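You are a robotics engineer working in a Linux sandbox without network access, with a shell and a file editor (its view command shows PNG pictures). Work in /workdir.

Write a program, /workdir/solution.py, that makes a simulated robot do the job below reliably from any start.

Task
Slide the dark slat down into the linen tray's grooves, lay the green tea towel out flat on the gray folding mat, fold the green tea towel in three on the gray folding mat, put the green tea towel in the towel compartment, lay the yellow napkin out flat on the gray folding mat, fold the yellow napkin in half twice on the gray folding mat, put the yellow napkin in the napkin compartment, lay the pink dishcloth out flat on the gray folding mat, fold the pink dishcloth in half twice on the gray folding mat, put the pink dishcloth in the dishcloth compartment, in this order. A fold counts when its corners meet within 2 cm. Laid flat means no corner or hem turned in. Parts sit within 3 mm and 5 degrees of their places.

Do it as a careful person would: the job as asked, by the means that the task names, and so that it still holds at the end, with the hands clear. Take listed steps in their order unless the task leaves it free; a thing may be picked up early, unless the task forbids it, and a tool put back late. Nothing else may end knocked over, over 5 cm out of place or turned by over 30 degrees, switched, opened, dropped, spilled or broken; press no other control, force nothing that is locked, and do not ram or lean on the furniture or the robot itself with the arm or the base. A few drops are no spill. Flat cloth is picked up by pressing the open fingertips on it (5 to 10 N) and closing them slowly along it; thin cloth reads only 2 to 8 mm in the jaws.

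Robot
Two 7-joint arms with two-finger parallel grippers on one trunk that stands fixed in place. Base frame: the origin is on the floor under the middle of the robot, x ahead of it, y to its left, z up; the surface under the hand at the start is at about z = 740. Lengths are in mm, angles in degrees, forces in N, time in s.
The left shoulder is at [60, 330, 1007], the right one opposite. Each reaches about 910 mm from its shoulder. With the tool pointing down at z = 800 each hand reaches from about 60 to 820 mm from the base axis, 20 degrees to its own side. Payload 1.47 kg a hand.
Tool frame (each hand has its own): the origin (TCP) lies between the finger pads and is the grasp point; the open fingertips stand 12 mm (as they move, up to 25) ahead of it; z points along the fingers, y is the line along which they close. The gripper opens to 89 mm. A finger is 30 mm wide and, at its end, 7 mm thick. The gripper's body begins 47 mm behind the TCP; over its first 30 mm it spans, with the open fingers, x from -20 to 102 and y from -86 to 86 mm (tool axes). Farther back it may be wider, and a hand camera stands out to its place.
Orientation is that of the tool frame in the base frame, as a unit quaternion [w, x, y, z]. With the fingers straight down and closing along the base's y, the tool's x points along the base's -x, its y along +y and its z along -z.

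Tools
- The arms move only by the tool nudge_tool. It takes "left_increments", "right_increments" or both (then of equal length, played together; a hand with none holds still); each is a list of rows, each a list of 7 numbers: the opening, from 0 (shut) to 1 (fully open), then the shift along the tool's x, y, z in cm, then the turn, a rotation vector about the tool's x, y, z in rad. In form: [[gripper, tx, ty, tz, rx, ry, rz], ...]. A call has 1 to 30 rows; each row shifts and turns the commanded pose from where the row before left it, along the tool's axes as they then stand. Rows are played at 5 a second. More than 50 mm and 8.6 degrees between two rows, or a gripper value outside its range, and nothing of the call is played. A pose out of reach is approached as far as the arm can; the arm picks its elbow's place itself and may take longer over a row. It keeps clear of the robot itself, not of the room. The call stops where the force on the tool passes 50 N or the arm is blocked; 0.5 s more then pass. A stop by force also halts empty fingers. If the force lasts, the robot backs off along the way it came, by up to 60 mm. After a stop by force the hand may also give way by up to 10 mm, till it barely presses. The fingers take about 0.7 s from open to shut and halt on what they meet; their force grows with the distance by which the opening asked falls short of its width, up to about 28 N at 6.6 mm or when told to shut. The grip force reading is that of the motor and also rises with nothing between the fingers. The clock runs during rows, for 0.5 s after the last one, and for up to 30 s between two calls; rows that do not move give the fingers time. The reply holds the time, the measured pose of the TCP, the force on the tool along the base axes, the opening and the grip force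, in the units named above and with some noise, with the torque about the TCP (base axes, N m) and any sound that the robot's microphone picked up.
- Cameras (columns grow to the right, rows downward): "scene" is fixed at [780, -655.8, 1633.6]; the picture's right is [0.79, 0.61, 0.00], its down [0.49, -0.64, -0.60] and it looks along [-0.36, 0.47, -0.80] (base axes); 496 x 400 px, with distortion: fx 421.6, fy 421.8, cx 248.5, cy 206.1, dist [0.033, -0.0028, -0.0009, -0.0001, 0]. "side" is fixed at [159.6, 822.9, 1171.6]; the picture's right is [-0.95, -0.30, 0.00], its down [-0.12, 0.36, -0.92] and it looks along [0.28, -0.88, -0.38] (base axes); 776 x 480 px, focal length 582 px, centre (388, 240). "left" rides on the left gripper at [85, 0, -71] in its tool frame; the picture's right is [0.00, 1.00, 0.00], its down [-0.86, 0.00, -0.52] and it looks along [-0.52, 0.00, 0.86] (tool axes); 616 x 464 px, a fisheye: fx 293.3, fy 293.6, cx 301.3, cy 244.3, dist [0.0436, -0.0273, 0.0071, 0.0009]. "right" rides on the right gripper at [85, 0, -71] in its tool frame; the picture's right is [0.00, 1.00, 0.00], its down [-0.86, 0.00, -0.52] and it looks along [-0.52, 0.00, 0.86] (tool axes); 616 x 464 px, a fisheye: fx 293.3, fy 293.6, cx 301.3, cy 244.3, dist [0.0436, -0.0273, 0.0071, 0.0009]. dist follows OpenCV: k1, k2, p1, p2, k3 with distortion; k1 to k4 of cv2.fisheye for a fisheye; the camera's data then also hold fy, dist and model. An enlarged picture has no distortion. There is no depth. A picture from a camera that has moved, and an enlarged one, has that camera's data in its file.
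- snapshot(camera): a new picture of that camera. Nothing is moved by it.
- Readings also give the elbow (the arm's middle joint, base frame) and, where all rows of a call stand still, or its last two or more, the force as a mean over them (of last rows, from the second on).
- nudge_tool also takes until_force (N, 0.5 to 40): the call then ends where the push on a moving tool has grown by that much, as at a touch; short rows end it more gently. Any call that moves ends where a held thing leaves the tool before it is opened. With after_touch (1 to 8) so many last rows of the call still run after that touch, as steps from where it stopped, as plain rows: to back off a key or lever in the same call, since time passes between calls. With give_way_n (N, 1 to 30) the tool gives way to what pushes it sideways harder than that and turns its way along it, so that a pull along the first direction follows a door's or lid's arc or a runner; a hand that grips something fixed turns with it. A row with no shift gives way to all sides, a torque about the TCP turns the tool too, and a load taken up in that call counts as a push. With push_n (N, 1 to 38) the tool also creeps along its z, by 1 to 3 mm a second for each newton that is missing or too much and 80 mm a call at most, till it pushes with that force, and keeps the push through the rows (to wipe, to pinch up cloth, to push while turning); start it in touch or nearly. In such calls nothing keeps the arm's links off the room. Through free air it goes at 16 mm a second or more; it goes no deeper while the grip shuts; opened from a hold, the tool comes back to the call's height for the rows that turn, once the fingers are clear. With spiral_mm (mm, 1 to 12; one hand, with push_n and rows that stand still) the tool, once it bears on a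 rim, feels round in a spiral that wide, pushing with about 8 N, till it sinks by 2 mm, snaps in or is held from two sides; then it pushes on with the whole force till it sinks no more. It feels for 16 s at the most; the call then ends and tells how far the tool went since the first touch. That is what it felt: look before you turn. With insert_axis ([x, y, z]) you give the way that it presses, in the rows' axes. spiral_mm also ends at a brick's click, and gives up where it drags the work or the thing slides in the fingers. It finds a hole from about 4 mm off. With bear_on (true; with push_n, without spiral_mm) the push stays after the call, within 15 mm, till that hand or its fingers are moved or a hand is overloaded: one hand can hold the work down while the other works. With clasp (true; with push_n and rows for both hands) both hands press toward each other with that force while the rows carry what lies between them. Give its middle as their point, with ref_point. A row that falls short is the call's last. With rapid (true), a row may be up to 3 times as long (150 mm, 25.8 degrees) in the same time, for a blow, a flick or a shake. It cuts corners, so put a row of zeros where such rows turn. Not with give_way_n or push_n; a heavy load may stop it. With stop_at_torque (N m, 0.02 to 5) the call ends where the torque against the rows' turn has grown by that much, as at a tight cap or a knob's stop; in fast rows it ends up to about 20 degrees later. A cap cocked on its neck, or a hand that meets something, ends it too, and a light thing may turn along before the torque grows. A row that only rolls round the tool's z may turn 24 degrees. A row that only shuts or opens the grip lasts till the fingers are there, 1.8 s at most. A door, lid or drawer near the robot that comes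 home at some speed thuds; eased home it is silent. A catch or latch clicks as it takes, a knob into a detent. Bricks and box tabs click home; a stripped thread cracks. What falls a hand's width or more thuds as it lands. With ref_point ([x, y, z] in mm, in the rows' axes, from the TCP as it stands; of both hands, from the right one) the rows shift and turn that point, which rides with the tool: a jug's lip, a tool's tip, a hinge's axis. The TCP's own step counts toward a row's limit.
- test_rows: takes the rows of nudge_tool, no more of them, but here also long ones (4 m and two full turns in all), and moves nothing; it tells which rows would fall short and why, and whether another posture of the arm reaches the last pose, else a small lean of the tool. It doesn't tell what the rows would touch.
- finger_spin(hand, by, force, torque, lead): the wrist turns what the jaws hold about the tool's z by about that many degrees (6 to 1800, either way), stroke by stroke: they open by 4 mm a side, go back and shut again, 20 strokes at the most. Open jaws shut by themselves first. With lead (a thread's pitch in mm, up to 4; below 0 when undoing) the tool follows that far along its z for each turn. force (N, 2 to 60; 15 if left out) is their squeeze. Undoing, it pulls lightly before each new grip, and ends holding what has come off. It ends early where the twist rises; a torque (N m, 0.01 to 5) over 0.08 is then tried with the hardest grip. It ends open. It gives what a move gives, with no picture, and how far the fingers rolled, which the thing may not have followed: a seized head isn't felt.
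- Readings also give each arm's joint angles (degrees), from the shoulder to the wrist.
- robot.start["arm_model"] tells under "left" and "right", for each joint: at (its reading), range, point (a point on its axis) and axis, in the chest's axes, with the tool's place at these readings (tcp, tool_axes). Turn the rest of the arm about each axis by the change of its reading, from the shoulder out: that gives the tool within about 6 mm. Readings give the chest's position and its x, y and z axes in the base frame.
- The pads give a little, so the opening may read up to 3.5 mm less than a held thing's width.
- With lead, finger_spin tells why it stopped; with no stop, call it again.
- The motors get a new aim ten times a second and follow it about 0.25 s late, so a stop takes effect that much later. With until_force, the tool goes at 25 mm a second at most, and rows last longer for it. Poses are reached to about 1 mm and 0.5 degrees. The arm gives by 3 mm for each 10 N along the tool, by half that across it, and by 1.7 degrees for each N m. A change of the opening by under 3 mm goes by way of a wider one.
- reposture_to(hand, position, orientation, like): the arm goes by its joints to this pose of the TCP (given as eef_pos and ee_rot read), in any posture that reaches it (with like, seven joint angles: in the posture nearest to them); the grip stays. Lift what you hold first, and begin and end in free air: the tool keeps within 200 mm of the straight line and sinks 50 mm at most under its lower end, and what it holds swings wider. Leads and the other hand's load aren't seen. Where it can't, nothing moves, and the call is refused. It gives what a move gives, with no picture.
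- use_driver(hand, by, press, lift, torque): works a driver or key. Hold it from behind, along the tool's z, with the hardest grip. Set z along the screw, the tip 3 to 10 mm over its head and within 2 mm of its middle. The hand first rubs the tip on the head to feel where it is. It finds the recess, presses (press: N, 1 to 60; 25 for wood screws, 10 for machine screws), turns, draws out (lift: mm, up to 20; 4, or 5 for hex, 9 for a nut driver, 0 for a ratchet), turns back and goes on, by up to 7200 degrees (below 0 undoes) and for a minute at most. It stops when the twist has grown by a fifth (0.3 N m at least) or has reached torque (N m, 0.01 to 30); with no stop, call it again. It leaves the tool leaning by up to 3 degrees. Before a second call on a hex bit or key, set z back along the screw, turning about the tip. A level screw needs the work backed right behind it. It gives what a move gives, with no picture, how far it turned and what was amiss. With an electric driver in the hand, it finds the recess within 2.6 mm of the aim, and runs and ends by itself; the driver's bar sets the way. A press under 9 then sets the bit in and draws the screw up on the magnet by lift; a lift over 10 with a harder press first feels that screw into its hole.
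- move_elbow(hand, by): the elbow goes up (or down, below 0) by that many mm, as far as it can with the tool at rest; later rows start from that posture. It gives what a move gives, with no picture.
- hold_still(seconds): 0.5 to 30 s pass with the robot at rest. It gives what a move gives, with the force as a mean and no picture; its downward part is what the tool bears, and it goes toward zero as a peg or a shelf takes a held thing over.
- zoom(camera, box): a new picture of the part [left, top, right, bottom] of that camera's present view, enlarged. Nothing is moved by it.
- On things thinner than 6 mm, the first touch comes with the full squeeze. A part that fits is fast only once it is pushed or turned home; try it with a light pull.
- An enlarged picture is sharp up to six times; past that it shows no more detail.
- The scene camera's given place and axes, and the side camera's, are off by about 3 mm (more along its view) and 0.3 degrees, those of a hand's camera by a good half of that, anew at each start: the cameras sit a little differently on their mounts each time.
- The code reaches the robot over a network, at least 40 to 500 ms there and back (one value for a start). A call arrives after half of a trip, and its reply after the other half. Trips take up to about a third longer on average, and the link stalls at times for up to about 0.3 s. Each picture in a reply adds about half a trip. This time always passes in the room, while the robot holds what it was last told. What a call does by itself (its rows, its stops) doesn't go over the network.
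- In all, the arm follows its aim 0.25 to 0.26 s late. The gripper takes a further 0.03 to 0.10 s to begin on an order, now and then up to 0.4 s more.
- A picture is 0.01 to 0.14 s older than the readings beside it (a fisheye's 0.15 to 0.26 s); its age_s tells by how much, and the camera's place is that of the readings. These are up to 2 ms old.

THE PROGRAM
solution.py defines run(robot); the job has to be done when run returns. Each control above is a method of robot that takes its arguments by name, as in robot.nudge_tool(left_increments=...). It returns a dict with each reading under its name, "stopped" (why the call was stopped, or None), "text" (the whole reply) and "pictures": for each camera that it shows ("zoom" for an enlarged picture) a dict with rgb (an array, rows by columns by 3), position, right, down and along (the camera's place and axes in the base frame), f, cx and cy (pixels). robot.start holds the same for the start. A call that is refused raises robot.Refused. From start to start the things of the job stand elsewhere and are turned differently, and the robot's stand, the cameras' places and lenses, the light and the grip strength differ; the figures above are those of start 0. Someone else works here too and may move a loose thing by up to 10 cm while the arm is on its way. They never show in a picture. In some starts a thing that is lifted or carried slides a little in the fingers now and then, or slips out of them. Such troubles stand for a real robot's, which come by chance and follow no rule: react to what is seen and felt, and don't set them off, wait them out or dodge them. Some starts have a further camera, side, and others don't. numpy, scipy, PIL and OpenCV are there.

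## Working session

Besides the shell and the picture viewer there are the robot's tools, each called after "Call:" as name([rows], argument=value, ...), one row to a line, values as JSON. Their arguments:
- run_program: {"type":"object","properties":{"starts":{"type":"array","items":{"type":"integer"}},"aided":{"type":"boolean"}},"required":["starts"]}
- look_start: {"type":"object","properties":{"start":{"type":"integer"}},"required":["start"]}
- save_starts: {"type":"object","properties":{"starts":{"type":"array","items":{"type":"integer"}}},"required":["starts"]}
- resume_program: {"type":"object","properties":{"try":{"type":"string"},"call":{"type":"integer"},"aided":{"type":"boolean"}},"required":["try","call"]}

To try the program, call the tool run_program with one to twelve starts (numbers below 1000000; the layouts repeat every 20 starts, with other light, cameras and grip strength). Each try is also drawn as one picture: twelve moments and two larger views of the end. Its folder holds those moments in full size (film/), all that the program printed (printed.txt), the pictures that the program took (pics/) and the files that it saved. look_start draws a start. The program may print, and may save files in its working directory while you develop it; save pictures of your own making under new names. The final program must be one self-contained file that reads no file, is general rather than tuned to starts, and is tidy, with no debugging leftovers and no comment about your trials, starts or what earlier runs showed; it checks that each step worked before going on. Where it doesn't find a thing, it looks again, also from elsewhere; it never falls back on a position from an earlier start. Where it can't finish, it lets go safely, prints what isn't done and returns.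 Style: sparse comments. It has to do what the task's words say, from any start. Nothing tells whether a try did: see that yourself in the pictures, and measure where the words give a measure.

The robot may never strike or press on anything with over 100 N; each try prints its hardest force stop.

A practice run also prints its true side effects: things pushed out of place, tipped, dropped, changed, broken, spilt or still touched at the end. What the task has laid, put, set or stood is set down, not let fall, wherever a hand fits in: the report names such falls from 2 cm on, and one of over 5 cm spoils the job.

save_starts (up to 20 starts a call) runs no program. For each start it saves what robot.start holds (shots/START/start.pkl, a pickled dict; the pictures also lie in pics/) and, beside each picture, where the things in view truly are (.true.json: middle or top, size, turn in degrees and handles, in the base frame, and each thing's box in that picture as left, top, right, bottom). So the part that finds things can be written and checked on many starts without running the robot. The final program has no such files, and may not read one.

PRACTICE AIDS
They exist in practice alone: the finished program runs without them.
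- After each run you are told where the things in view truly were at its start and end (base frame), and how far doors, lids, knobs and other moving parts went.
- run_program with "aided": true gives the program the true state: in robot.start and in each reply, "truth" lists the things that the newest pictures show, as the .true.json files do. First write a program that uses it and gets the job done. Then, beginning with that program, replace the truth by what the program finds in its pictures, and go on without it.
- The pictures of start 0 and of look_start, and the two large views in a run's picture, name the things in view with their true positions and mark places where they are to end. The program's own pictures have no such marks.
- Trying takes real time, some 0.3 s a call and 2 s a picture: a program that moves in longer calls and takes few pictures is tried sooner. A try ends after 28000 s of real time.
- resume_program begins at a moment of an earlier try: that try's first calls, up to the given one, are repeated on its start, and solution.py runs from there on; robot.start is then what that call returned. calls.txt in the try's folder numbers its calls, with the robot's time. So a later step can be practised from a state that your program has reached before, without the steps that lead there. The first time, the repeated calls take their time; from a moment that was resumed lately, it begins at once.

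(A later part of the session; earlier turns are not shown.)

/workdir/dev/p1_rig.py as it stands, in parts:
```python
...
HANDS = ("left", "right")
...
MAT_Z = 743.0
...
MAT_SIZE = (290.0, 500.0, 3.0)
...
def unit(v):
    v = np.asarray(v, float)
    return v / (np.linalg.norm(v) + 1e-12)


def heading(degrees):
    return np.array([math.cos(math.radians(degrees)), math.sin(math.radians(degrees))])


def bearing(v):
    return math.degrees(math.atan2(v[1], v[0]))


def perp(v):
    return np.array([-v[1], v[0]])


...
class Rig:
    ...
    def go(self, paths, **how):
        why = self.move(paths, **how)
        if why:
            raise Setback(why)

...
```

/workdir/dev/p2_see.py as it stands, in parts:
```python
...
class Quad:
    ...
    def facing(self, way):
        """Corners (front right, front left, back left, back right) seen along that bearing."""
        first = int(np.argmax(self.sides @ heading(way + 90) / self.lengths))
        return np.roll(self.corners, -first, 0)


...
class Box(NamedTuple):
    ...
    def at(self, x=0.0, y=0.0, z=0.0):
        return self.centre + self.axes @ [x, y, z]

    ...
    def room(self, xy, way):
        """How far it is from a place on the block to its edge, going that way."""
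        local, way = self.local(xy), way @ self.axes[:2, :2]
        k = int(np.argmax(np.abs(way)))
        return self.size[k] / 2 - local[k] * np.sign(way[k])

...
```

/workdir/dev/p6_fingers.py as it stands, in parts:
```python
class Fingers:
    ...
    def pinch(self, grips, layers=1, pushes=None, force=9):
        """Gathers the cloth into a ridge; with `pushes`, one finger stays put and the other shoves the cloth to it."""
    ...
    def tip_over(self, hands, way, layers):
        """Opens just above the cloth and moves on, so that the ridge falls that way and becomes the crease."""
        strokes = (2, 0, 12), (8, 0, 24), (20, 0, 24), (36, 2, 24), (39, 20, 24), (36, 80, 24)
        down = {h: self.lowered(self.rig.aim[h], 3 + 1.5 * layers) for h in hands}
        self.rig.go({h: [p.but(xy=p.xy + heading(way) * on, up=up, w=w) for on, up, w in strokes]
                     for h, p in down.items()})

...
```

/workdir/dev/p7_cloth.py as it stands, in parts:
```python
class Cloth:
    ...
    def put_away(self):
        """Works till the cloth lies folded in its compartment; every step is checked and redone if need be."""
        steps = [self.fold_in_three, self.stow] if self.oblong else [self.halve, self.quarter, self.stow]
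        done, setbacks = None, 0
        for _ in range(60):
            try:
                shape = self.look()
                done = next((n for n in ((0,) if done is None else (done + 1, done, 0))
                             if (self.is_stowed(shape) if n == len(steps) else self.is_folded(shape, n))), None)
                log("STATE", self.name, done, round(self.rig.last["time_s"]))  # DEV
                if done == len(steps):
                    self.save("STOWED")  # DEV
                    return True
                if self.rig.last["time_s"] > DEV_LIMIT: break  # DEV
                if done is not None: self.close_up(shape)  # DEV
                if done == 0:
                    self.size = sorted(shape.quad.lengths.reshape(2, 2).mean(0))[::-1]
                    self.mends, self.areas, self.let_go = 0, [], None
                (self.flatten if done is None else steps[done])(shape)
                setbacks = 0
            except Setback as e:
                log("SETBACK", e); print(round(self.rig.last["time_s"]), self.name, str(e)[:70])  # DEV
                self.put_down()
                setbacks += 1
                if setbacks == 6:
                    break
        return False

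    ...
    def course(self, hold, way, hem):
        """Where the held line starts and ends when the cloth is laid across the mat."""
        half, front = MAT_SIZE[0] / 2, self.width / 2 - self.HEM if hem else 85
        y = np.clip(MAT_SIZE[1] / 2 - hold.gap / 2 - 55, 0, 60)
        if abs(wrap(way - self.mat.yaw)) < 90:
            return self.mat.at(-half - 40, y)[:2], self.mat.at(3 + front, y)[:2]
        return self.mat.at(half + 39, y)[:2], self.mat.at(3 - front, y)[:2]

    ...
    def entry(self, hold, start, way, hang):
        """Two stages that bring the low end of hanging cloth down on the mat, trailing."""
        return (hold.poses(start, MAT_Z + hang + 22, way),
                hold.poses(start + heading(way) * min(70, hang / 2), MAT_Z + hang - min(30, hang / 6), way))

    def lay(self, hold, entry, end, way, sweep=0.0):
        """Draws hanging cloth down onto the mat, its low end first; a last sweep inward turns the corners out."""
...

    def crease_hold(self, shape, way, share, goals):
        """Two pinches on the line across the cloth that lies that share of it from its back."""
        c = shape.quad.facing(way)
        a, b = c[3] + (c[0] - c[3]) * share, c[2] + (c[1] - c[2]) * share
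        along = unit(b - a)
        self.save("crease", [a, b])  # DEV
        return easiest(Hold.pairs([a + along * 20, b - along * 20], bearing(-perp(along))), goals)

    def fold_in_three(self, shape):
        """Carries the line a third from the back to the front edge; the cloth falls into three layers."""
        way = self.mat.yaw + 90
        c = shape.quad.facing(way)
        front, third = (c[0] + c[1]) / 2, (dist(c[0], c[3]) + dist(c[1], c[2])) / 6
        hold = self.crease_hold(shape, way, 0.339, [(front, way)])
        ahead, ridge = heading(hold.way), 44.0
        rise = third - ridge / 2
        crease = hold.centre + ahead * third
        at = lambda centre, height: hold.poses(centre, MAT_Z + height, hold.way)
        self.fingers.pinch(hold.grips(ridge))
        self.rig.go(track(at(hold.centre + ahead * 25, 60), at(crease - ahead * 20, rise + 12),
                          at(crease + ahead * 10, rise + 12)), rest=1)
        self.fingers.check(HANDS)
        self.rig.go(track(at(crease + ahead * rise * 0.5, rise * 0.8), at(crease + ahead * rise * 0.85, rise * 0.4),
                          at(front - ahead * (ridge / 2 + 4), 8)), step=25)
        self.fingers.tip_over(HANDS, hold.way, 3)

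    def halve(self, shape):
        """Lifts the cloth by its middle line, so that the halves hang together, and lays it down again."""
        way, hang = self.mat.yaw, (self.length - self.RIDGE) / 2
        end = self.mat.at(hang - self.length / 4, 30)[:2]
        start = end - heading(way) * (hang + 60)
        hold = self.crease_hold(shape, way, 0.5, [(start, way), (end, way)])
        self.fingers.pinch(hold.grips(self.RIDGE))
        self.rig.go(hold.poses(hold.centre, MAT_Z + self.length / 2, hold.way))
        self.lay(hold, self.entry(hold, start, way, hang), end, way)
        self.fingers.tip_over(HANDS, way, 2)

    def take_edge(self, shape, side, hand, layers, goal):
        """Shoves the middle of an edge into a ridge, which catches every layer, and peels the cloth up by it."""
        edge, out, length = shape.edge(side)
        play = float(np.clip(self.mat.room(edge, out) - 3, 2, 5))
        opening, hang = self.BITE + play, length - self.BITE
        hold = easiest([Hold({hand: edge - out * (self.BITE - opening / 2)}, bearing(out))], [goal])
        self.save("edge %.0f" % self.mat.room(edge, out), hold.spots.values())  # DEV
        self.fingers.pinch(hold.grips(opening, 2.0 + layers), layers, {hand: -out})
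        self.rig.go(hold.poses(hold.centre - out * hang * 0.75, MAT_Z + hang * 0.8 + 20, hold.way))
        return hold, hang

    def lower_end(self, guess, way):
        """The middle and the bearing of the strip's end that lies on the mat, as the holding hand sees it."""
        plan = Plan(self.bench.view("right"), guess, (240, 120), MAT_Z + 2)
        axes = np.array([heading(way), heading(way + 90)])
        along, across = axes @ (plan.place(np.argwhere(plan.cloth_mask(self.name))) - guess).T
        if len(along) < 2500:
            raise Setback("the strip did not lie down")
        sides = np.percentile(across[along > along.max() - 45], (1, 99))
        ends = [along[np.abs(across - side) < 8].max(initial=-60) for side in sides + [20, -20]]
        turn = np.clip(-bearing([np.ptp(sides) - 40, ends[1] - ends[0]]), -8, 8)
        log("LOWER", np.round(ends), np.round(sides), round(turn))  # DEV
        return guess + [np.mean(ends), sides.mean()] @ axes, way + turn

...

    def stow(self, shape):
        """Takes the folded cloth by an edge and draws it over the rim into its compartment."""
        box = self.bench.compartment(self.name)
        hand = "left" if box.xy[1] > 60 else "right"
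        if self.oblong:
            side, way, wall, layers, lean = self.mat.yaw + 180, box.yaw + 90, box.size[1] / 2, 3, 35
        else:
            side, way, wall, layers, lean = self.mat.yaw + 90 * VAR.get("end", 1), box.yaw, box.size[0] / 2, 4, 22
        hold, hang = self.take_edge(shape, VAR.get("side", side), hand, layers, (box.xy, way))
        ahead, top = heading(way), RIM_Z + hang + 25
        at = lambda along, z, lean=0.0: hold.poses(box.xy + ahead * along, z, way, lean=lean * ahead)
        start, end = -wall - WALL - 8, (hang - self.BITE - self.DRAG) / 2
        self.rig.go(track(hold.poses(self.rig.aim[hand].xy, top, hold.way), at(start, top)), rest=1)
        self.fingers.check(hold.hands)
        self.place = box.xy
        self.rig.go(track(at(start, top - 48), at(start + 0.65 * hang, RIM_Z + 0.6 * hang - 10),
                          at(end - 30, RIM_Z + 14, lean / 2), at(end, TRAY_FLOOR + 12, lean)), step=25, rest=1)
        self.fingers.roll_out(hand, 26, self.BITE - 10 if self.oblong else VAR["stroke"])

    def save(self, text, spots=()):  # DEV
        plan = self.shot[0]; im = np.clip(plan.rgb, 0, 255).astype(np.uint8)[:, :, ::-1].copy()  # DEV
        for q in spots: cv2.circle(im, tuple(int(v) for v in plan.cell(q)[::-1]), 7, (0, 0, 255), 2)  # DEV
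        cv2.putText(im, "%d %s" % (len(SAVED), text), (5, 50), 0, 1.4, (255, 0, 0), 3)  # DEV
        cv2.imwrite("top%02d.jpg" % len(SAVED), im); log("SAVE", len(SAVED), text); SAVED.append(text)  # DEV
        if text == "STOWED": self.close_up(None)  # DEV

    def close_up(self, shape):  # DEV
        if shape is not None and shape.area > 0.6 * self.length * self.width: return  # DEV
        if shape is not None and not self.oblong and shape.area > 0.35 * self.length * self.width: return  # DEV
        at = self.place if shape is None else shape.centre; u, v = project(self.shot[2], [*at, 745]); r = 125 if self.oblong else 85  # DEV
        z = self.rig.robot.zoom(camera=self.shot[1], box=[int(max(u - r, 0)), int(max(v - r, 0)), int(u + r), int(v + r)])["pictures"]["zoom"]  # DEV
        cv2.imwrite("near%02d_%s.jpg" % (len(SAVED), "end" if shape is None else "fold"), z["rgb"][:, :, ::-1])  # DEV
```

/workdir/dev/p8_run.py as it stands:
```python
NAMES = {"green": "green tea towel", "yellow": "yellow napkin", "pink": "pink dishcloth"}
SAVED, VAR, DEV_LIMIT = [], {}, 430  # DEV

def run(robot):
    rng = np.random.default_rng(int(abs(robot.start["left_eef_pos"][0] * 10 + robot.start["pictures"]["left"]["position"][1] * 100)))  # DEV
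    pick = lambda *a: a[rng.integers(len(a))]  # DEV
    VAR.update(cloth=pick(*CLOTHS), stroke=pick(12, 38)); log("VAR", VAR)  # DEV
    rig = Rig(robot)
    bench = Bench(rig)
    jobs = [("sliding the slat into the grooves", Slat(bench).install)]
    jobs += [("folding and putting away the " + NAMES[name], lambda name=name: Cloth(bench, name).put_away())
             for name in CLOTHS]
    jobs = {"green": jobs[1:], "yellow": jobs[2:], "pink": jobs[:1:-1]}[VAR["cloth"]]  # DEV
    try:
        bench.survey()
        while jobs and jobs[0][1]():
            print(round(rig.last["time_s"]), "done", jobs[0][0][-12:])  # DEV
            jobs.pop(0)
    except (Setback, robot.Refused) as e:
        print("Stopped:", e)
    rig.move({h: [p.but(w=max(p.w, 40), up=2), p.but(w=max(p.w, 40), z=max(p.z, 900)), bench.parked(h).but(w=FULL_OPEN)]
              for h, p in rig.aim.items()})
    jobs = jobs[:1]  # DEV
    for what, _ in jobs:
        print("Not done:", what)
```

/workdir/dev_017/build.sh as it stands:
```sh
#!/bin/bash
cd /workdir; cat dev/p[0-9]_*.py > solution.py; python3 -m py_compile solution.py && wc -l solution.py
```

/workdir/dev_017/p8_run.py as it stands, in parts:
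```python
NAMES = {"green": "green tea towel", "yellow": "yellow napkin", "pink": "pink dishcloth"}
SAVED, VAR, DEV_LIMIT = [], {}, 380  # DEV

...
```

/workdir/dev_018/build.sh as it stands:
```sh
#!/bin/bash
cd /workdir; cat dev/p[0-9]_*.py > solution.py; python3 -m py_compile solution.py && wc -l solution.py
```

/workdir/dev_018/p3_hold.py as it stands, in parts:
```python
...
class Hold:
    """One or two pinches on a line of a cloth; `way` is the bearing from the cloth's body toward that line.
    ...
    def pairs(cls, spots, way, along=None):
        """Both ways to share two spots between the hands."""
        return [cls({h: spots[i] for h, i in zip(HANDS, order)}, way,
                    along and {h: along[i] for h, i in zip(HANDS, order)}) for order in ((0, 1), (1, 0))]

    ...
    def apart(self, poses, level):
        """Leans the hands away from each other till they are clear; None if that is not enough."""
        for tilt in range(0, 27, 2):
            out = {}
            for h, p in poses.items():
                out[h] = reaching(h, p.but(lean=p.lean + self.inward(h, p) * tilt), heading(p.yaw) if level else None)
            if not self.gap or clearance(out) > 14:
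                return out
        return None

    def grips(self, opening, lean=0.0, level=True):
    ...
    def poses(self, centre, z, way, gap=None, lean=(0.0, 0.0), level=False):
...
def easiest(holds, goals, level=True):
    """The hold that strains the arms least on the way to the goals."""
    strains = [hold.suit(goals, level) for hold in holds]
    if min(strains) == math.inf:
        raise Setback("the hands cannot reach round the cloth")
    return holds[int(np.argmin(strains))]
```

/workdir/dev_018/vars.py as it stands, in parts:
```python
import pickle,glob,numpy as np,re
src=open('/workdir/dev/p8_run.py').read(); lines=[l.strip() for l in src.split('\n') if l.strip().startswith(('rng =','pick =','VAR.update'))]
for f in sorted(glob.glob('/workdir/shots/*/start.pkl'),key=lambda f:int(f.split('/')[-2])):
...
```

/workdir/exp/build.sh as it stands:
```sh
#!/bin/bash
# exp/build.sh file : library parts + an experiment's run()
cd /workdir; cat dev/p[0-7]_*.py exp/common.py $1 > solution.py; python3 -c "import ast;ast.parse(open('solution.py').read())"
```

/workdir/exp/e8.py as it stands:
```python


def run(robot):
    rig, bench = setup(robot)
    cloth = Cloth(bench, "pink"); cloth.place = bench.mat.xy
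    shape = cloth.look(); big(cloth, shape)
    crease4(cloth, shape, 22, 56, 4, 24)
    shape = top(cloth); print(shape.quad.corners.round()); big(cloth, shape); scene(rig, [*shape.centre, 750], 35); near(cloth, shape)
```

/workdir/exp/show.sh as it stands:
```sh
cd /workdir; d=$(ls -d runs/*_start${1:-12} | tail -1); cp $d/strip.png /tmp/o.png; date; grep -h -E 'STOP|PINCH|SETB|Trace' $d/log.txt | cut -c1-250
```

View /tmp/o.png

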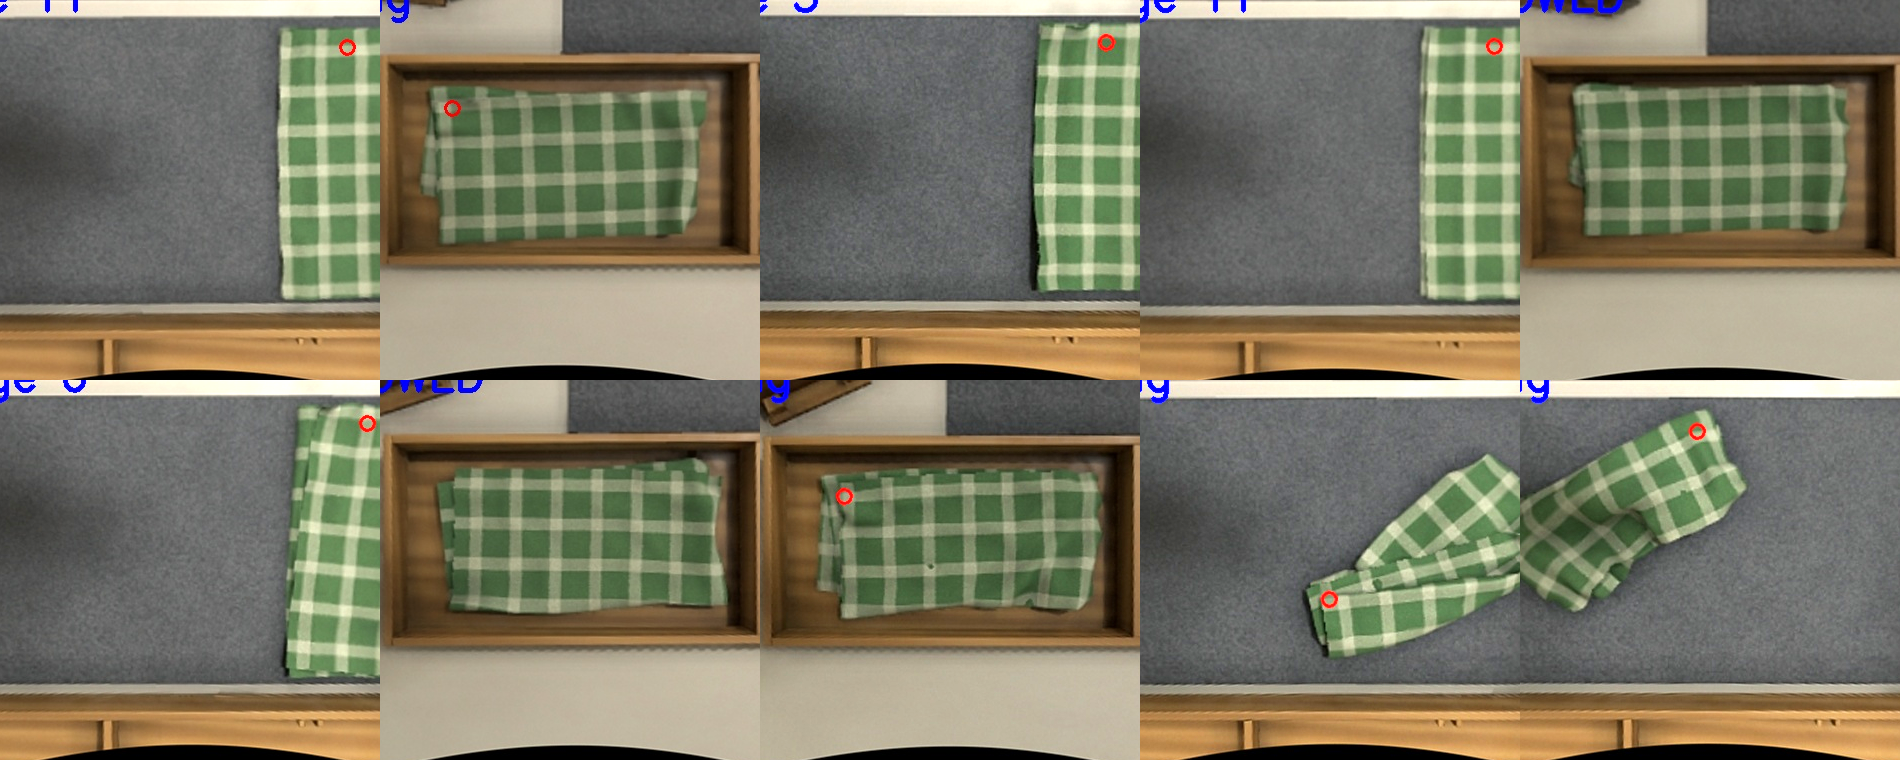

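```bash
cd /workdir; sed -i 's/for tilt in range(0, 27, 2):/for tilt in range(0, 33, 2):/' dev/p3_hold.py; exp/build.sh exp/e8.py
```

```text
(no output)
```

Call:
resume_program(try="018_start12", call=52)

```text
start 12: the program ran to its end; ended at 112 s after 21 calls; force stops 0; side effects: none; picture: runs/034_start12/film.png
truly, at the start (base frame, mm): dark slat middle [479.0, -466.0, 773.0], turned -20.0 degrees; green tea towel middle [374.0, -418.0, 758.0]; gray folding mat top [401.0, -70.0, 743.0], turned -90.0 degrees; towel compartment top [652.0, -314.0, 746.0], turned -90.0 degrees; yellow napkin middle [387.0, 293.0, 759.0]; napkin compartment top [652.0, -53.0, 746.0], turned -90.0 degrees; pink dishcloth middle [541.0, 346.0, 756.0]; dishcloth compartment top [652.0, 131.0, 746.0], turned -90.0 degrees; linen tray middle [652.0, -130.0, 761.0], turned -90.0 degrees; slat stand middle [479.0, -466.0, 751.0], turned -20.0 degrees
truly, at the end (base frame, mm): dark slat middle [479.0, -466.0, 773.0], turned -20.0 degrees; green tea towel middle [374.0, -418.0, 758.0]; gray folding mat top [401.0, -70.0, 743.0], turned -90.0 degrees; towel compartment top [652.0, -314.0, 746.0], turned -90.0 degrees; yellow napkin middle [387.0, 293.0, 759.0]; napkin compartment top [652.0, -53.0, 746.0], turned -90.0 degrees; pink dishcloth middle [411.0, -28.0, 750.0]; dishcloth compartment top [652.0, 131.0, 746.0], turned -90.0 degrees
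[[ 433.  -26.  743.  183.  -22.   -1.   56.]
 [ 349.  -30.  743. -177.   22.    1.   56.]]
 [135. 144. 142. 139.] 22 [407. -32.]
[[ 331.   28.]
 [ 344. -106.]
 [ 487.  -96.]
 [ 468.   45.]]
```

```bash
cd /workdir; bash exp/show.sh
```

```text
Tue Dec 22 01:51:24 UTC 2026
PINCH [('left', 6.5), ('right', 6.4)]
```

View /tmp/o.png

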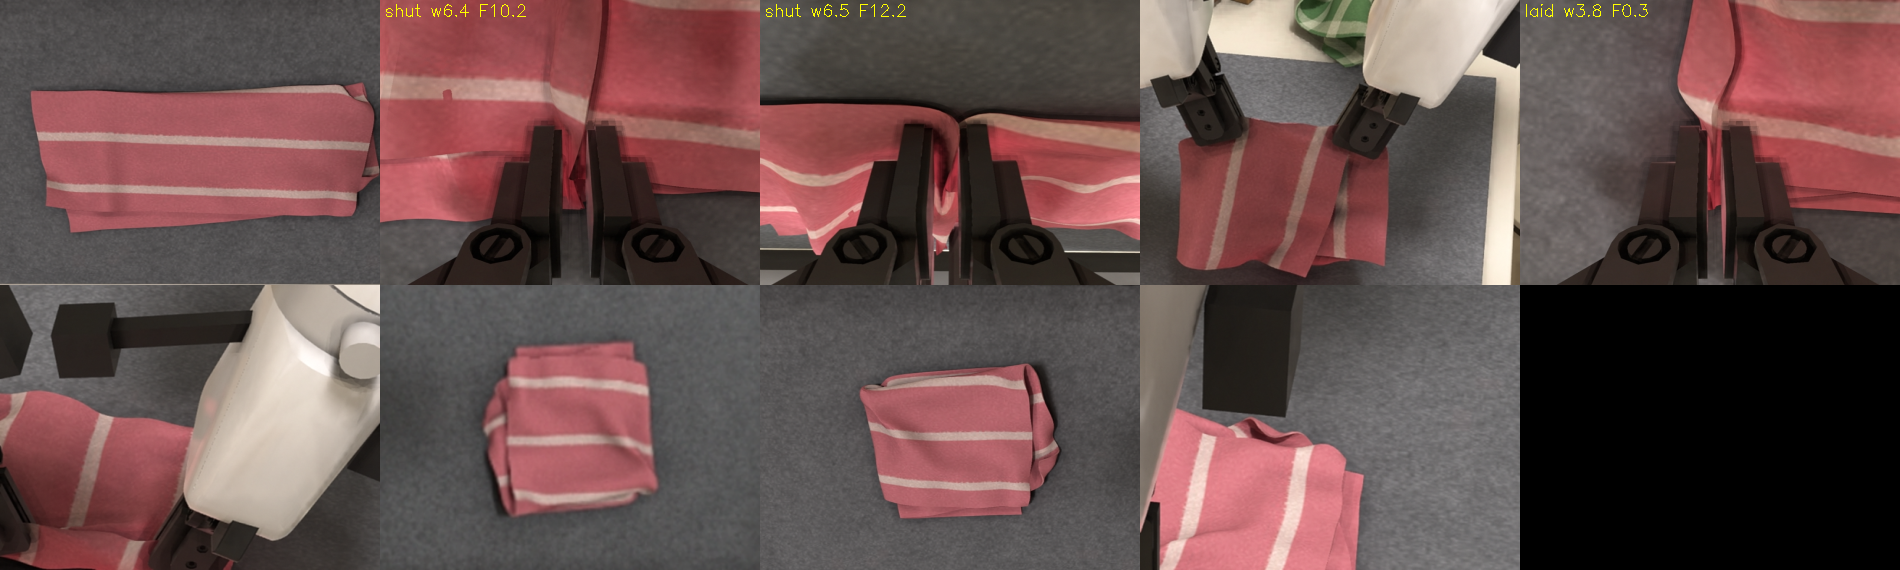

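```bash
cd /workdir; cp -r dev dev_028; python3 - <<'EOF'
import re
p='dev/p7_cloth.py'; s=open(p).read()
a=s.index('    def crease_hold(self'); b=s.index('    def fold_in_three(self')
s=s[:a]+'''    def crease_hold(self, shape, way, share, goals, inset=20):
        """Two pinches on the line across the cloth that lies that share of it from its back."""
        c = shape.quad.facing(way)
        a, b = c[3] + (c[0] - c[3]) * share, c[2] + (c[1] - c[2]) * share
        along = unit(b - a)
        self.save("crease", [a, b])  # DEV
        return easiest(Hold.pairs([a + along * inset, b - along * inset], bearing(-perp(along))), goals)

'''+s[b:]
a=s.index('    def halve(self'); b=s.index('    def take_edge(self')
s=s[:a]+'''    def halve(self, shape, way, layers, share, force, inset):
        """Lifts the cloth by its middle line, so that the halves hang together, and lays it down again."""
        hang = (self.length - self.RIDGE) / 2
        end = self.mat.at(3, 60)[:2] + heading(way) * (hang - self.length / 4)
        start = end - heading(way) * (hang + 60)
        hold = self.crease_hold(shape, way, share, [(start, way), (end, way)], inset)
        self.fingers.pinch(hold.grips(self.RIDGE), layers, force=force)
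        self.rig.go(hold.poses(hold.centre, MAT_Z + self.length / 2, hold.way))
        self.lay(hold, self.entry(hold, start, way, hang), end, way)
        self.fingers.tip_over(HANDS, way, 2 * layers)

    def first_fold(self, shape):
        self.halve(shape, self.mat.yaw + 90, 1, 0.5, VAR["f1"], 20)

    def second_fold(self, shape):
        """Pressed hard, the fingertips carry the lower layer along with the upper one."""
        self.halve(shape, self.mat.yaw, 2, 0.52, VAR["f2"], 22)

'''+s[b:]
a=s.index('    def lower_end(self'); b=s.index('    def stow(self')
s=s[:a]+s[b:]
s=s.replace('[self.halve, self.quarter, self.stow]','[self.first_fold, self.second_fold, self.stow]')
s=s.replace('play = float(np.clip(self.mat.room(edge, out) - 3, 2, 5))','play = float(np.clip(self.mat.room(edge, out) - 7, -8, 5))')
s=s.replace('self.mat.yaw + 90 * VAR.get("end", 1), box.yaw, box.size[0] / 2, 4, 22','self.mat.yaw, box.yaw, box.size[0] / 2, 4, 22')
s=s.replace('VAR.get("side", side)','side')
s=s.replace('self.BITE - 10 if self.oblong else VAR["stroke"]','12')
s=s.replace('''        y = np.clip(MAT_SIZE[1] / 2 - hold.gap / 2 - 55, 0, 60)
''','''        x, y = 8 if self.oblong else 3, np.clip(MAT_SIZE[1] / 2 - hold.gap / 2 - 55, 0, 60)
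''').replace('self.mat.at(3 + front, y)','self.mat.at(x + front, y)').replace('self.mat.at(3 - front, y)','self.mat.at(x - front, y)')
s=s.replace('''        if shape is not None and not self.oblong and shape.area > 0.35 * self.length * self.width: return  # DEV
''','').replace('r = 125 if self.oblong else 85  # DEV','r = 125 if self.oblong or shape is not None and shape.area > 0.35 * self.length * self.width else 85  # DEV')
s=s.replace('self.fingers.pinch(hold.grips(ridge))','self.fingers.pinch(hold.grips(ridge), force=VAR["f1"])')
open(p,'w').write(s)
p='dev/p8_run.py'; s=open(p).read()
s=s.replace('stroke=pick(12, 38))','f1=pick(9, 18), f2=pick(22, 28))').replace('SAVED, VAR, DEV_LIMIT = [], {}, 430','SAVED, VAR, DEV_LIMIT = [], {}, 380')
open(p,'w').write(s)
EOF
dev/build.sh; cat dev/vars.py dev/t.py; python3 dev/vars.py
```

```text
1695 solution.py
import pickle,glob,numpy as np,re
src=open('/workdir/dev/p8_run.py').read(); lines=[l.strip() for l in src.split('\n') if l.strip().startswith(('rng =','pick =','VAR.update'))]
for f in sorted(glob.glob('/workdir/shots/*/start.pkl'),key=lambda f:int(f.split('/')[-2])):
    class R: start=pickle.load(open(f,'rb'))
    g=dict(np=np,robot=R,VAR={},CLOTHS=['green','yellow','pink'],log=lambda *a:None); exec('\n'.join(lines),g)
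    print(f.split('/')[-2],*g['VAR'].values(),end=' | ')
import sys,os,glob,traceback; sys.path.insert(0,'/workdir/dev'); os.makedirs('/tmp/mk',exist_ok=True); os.chdir('/tmp/mk')
from mock import *
src=''.join(open(f).read() for f in sorted(glob.glob('/workdir/dev/p[0-9]_*.py')))
Mock.zoom=lambda s,camera,box:{'pictures':{'zoom':{'rgb':np.zeros((4,4,3),np.uint8)}}}
a,b=int(sys.argv[1]),int(sys.argv[2])
for idx in range(a,b):
    rng=np.random.default_rng(idx)
    name='GYK'[idx%3]; n={'G':'green','Y':'yellow','K':'pink'}[name]
    heap={'G':rect((374,-418),110,170,10),'Y':rect((387,293),120,170,30),'K':rect((540,346),80,170,0)}[name]
    def blob():
        k=rng.integers(3,8); t=np.sort(rng.uniform(0,6.28,k)); r=rng.uniform(70,190,k)
        return np.c_[400+rng.normal(0,25)+0.75*r*np.cos(t),-70+rng.normal(0,40)+r*np.sin(t)]
    cone=[[[390,-250],[310,0],[480,120],[500,-40]] if idx%2 else rect((400,-70),240,200,25*idx)]
    if idx>=6: cone+=[blob() for _ in range(3)]
    c=np.array([400,-70])+(rng.normal(0,8,2) if idx>=6 else 0); y=rng.normal(0,4)
    L={'Y':260,'K':256}.get(name)
    seq=[heap]+cone+([rect(c,250,416,y),rect(c,270,416,y),rect((400,-70),270,416,2),rect((400,60),270,140),rect((652,-314),140,270)] if name=='G' else [rect(c,L,235,y),rect(c,L,L,y),rect((400,-70),L,L,3),rect((400,-40),130,L,0),rect((400,-70),130,130),rect((652,-53 if name=='Y' else 131),130,130)])
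    g={}; exec(src.replace('{"green": jobs[1:], "yellow": jobs[2:], "pink": jobs[:1:-1]}[VAR["cloth"]]','jobs[1:]'),g); m=Mock(idx%20,[[(n,p)] for p in seq]); m.t=31
    def survey(self): self.tray=g['Box'].level((652,-130),740,0,g['TRAY_SIZE']); self.mat=g['Box'].level((401,-70),740,0,g['MAT_SIZE'])
    g['Bench'].survey=survey; g['Bench'].recheck_tray=lambda s,v:None; g['Slat'].install=lambda s:True
    g['CLOTHS']={n:g['CLOTHS'][n]}
    oplan=g['Rig'].plan
    def plan(self,*a):
        c=oplan(self,*a)
        for h,ps in c.items():
            j=max(abs(g['wrist_turn'](h,p.xy,p.yaw)) for p in ps[1:]); st=max(g['stretch_of'](h,p) for p in ps[1:])
            if j>160 or st>645: print('  LIMIT',idx,h,round(j),round(st),np.round(ps[-1]),[f.name for f in traceback.extract_stack()[-6:-2]])
        return c
    g['Rig'].plan=plan
    try: g['run'](m)
    except Exception: traceback.print_exc(limit=-3)
    print('==',idx,n,round(m.t),m.k,len(seq),g['SAVED'])
0 pink 18 22 | 1 green 18 22 | 2 yellow 18 22 | 3 yellow 9 28 | 4 pink 18 22 | 5 green 18 22 | 6 pink 18 22 | 7 green 18 22 | 8 yellow 9 28 | 9 yellow 18 22 | 10 pink 18 22 | 11 pink 18 28 | 12 pink 9 22 | 13 green 9 22 | 14 pink 9 22 | 15 green 18 28 | 16 pink 18 22 | 17 yellow 18 22 | 18 pink 9 22 | 19 green 9 28 | 30 yellow 9 28 | 34 yellow 9 22 | 35 pink 9 28 | 36 yellow 9 28 | 37 pink 9 28 | 38 pink 9 28 | 39 yellow 18 22 | 40 green 18 22 | 41 green 18 22 | 42 yellow 18 22 | 43 pink 9 22 | 44 pink 18 22 | 45 pink 18 28 | 46 green 18 28 | 47 pink 18 22 | 48 yellow 9 22 | 49 pink 9 22 | 50 pink 9 28 | 51 yellow 9 22 | 52 green 9 28 | 
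```

```bash
cd /workdir; sed -i 's/rect((400,-40),130,L,0),rect((400,-70),130,130)/rect((404,-10),L,130,y),rect((404,-10),130,130,y)/' dev/t.py; time python3 dev/t.py 0 6; grep -A14 'SAVE.*crease' /tmp/mk/log.txt | tail -16 | cut -c1-230
```

```text
155 done en tea towel
== 0 green 157 6 7 ['drag', 'drag', '2.2 0 hem', 'crease', 'crease', 'edge 8', 'STOWED']
161 done ellow napkin
== 1 yellow 164 7 8 ['drag', '0.7 180 hem', '2.0 0 hem', 'crease', 'crease', 'crease', 'edge 77', 'STOWED']
168 done nk dishcloth
== 2 pink 170 7 8 ['drag', '2.0 0 hem', '2.0 0 hem', 'crease', 'crease', 'crease', 'edge 76', 'STOWED']
160 done en tea towel
== 3 green 162 6 7 ['drag', '0.5 0 diag', '2.2 0 hem', '2.1 180 hem', 'crease', 'edge 8', 'STOWED']
161 done ellow napkin
== 4 yellow 164 7 8 ['drag', '1.9 180 hem', '1.9 0 hem', 'crease', 'crease', 'crease', 'edge 77', 'STOWED']
166 done nk dishcloth
== 5 pink 168 7 8 ['drag', '0.6 180 hem', '1.9 0 hem', 'crease', 'crease', 'crease', 'edge 76', 'STOWED']
STATE pink 1 133
SAVE 5 crease
  134.6 n6 l [411, 33, 833, 267, 0, -6, 56] err [0.0, -0.0, -0.0, 0.0] F [0.0, 0.0, 0.0] w 56.0 q [0, 0, 0, 0, 0, 0, 0] | r [406, -55, 833, -273, 0, 6, 56] err [0.0, -0.0, -0.0, 0.0] F [0.0, 0.0, 0.0] w 56.0 q [0, 0, 0, 0, 0, 0, 0
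  136.6 n7 l [411, 33, 743, 267, 0, -6, 56] err [0.0, -0.0, 0.0, 0.0] F [0.0, 0.0, 6.0] w 56.0 q [0, 0, 0, 0, 0, 0, 0] | r [406, -55, 743, -273, 0, 6, 56] err [0.0, -0.0, -0.0, 0.0] F [0.0, 0.0, 6.0] w 56.0 q [0, 0, 0, 0, 0, 0, 0]
PRESS [('left', np.float64(6.0)), ('right', np.float64(6.0))]
  138.8 n8 l [411, 32, 740, 267, 0, -6, 0] err [0.0, -0.0, 0.0, 0.0] F [0.0, 0.0, 6.0] w 4.0 q [0, 0, 0, 0, 0, 0, 0] | r [406, -53, 740, -273, 0, 6, 0] err [0.0, -0.0, -0.0, 0.0] F [0.0, 0.0, 6.0] w 4.0 q [0, 0, 0, 0, 0, 0, 0] 
PINCH [('left', 4.0), ('right', 4.0)]
  140.0 n3 l [411, 33, 871, 267, 0, -6, 0] err [0.0, -0.0, -0.0, 0.0] F [0.0, 0.0, 0.0] w 4.0 q [0, 0, 0, 0, 0, 0, 0] | r [406, -55, 871, -273, 0, 6, 0] err [0.0, -0.0, -0.0, 0.0] F [0.0, 0.0, 0.0] w 4.0 q [0, 0, 0, 0, 0, 0, 0] 
  141.4 n4 l [280, 34, 865, 270, 0, -6, 0] err [0.0, -0.0, -0.0, 0.0] F [0.0, 0.0, 0.0] w 4.0 q [0, 0, 0, 0, 0, 0, 0] | r [280, -54, 865, -270, 0, 6, 0] err [0.0, -0.0, -0.0, 0.0] F [0.0, 0.0, 0.0] w 4.0 q [0, 0, 0, 0, 0, 0, 0] 
  143.6 n8 l [440, 34, 752, 270, 0, -6, 0] err [0.0, -0.0, -0.0, 0.0] F [0.0, 0.0, 6.0] w 4.0 q [0, 0, 0, 0, 0, 0, 0] | r [440, -54, 752, -270, 0, 6, 0] err [0.0, -0.0, -0.0, 0.0] F [0.0, 0.0, 6.0] w 4.0 q [0, 0, 0, 0, 0, 0, 0] 
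  145.6 n7 l [476, 34, 834, 270, 0, -6, 24] err [0.0, -0.0, -0.0, 0.0] F [0.0, 0.0, 0.0] w 24.0 q [0, 0, 0, 0, 0, 0, 0] | r [476, -54, 834, -270, 0, 6, 24] err [0.0, -0.0, -0.0, 0.0] F [0.0, 0.0, 0.0] w 24.0 q [0, 0, 0, 0, 0, 0, 0
  147.6 n7 r [331, -70, 1040, -180, 12, 0, 89] err [0.0, -0.0, -0.0, 0.0] F [0.0, 0.0, 0.0] w 89.0 q [0, 0, 0, 0, 0, 0, 0] | l [400, 290, 980, 180, 0, 0, 24] err [0.0, -0.0, -0.0, 0.0] F [0.0, 0.0, 0.0] w 24.0 q [0, 0, 0, 0, 0, 0,
LOOK pink area 17753.0 True [132. 132. 132. 132.] misfit 1.7 [1. 1. 2. 1.] [404. -10.] yaw -3
EXCESS 2 [3.1 3.  3.1 3. ]
STATE pink 2 148
SAVE 6 edge 76
real	0m20.636s
user	0m20.304s
sys	0m1.086s
```

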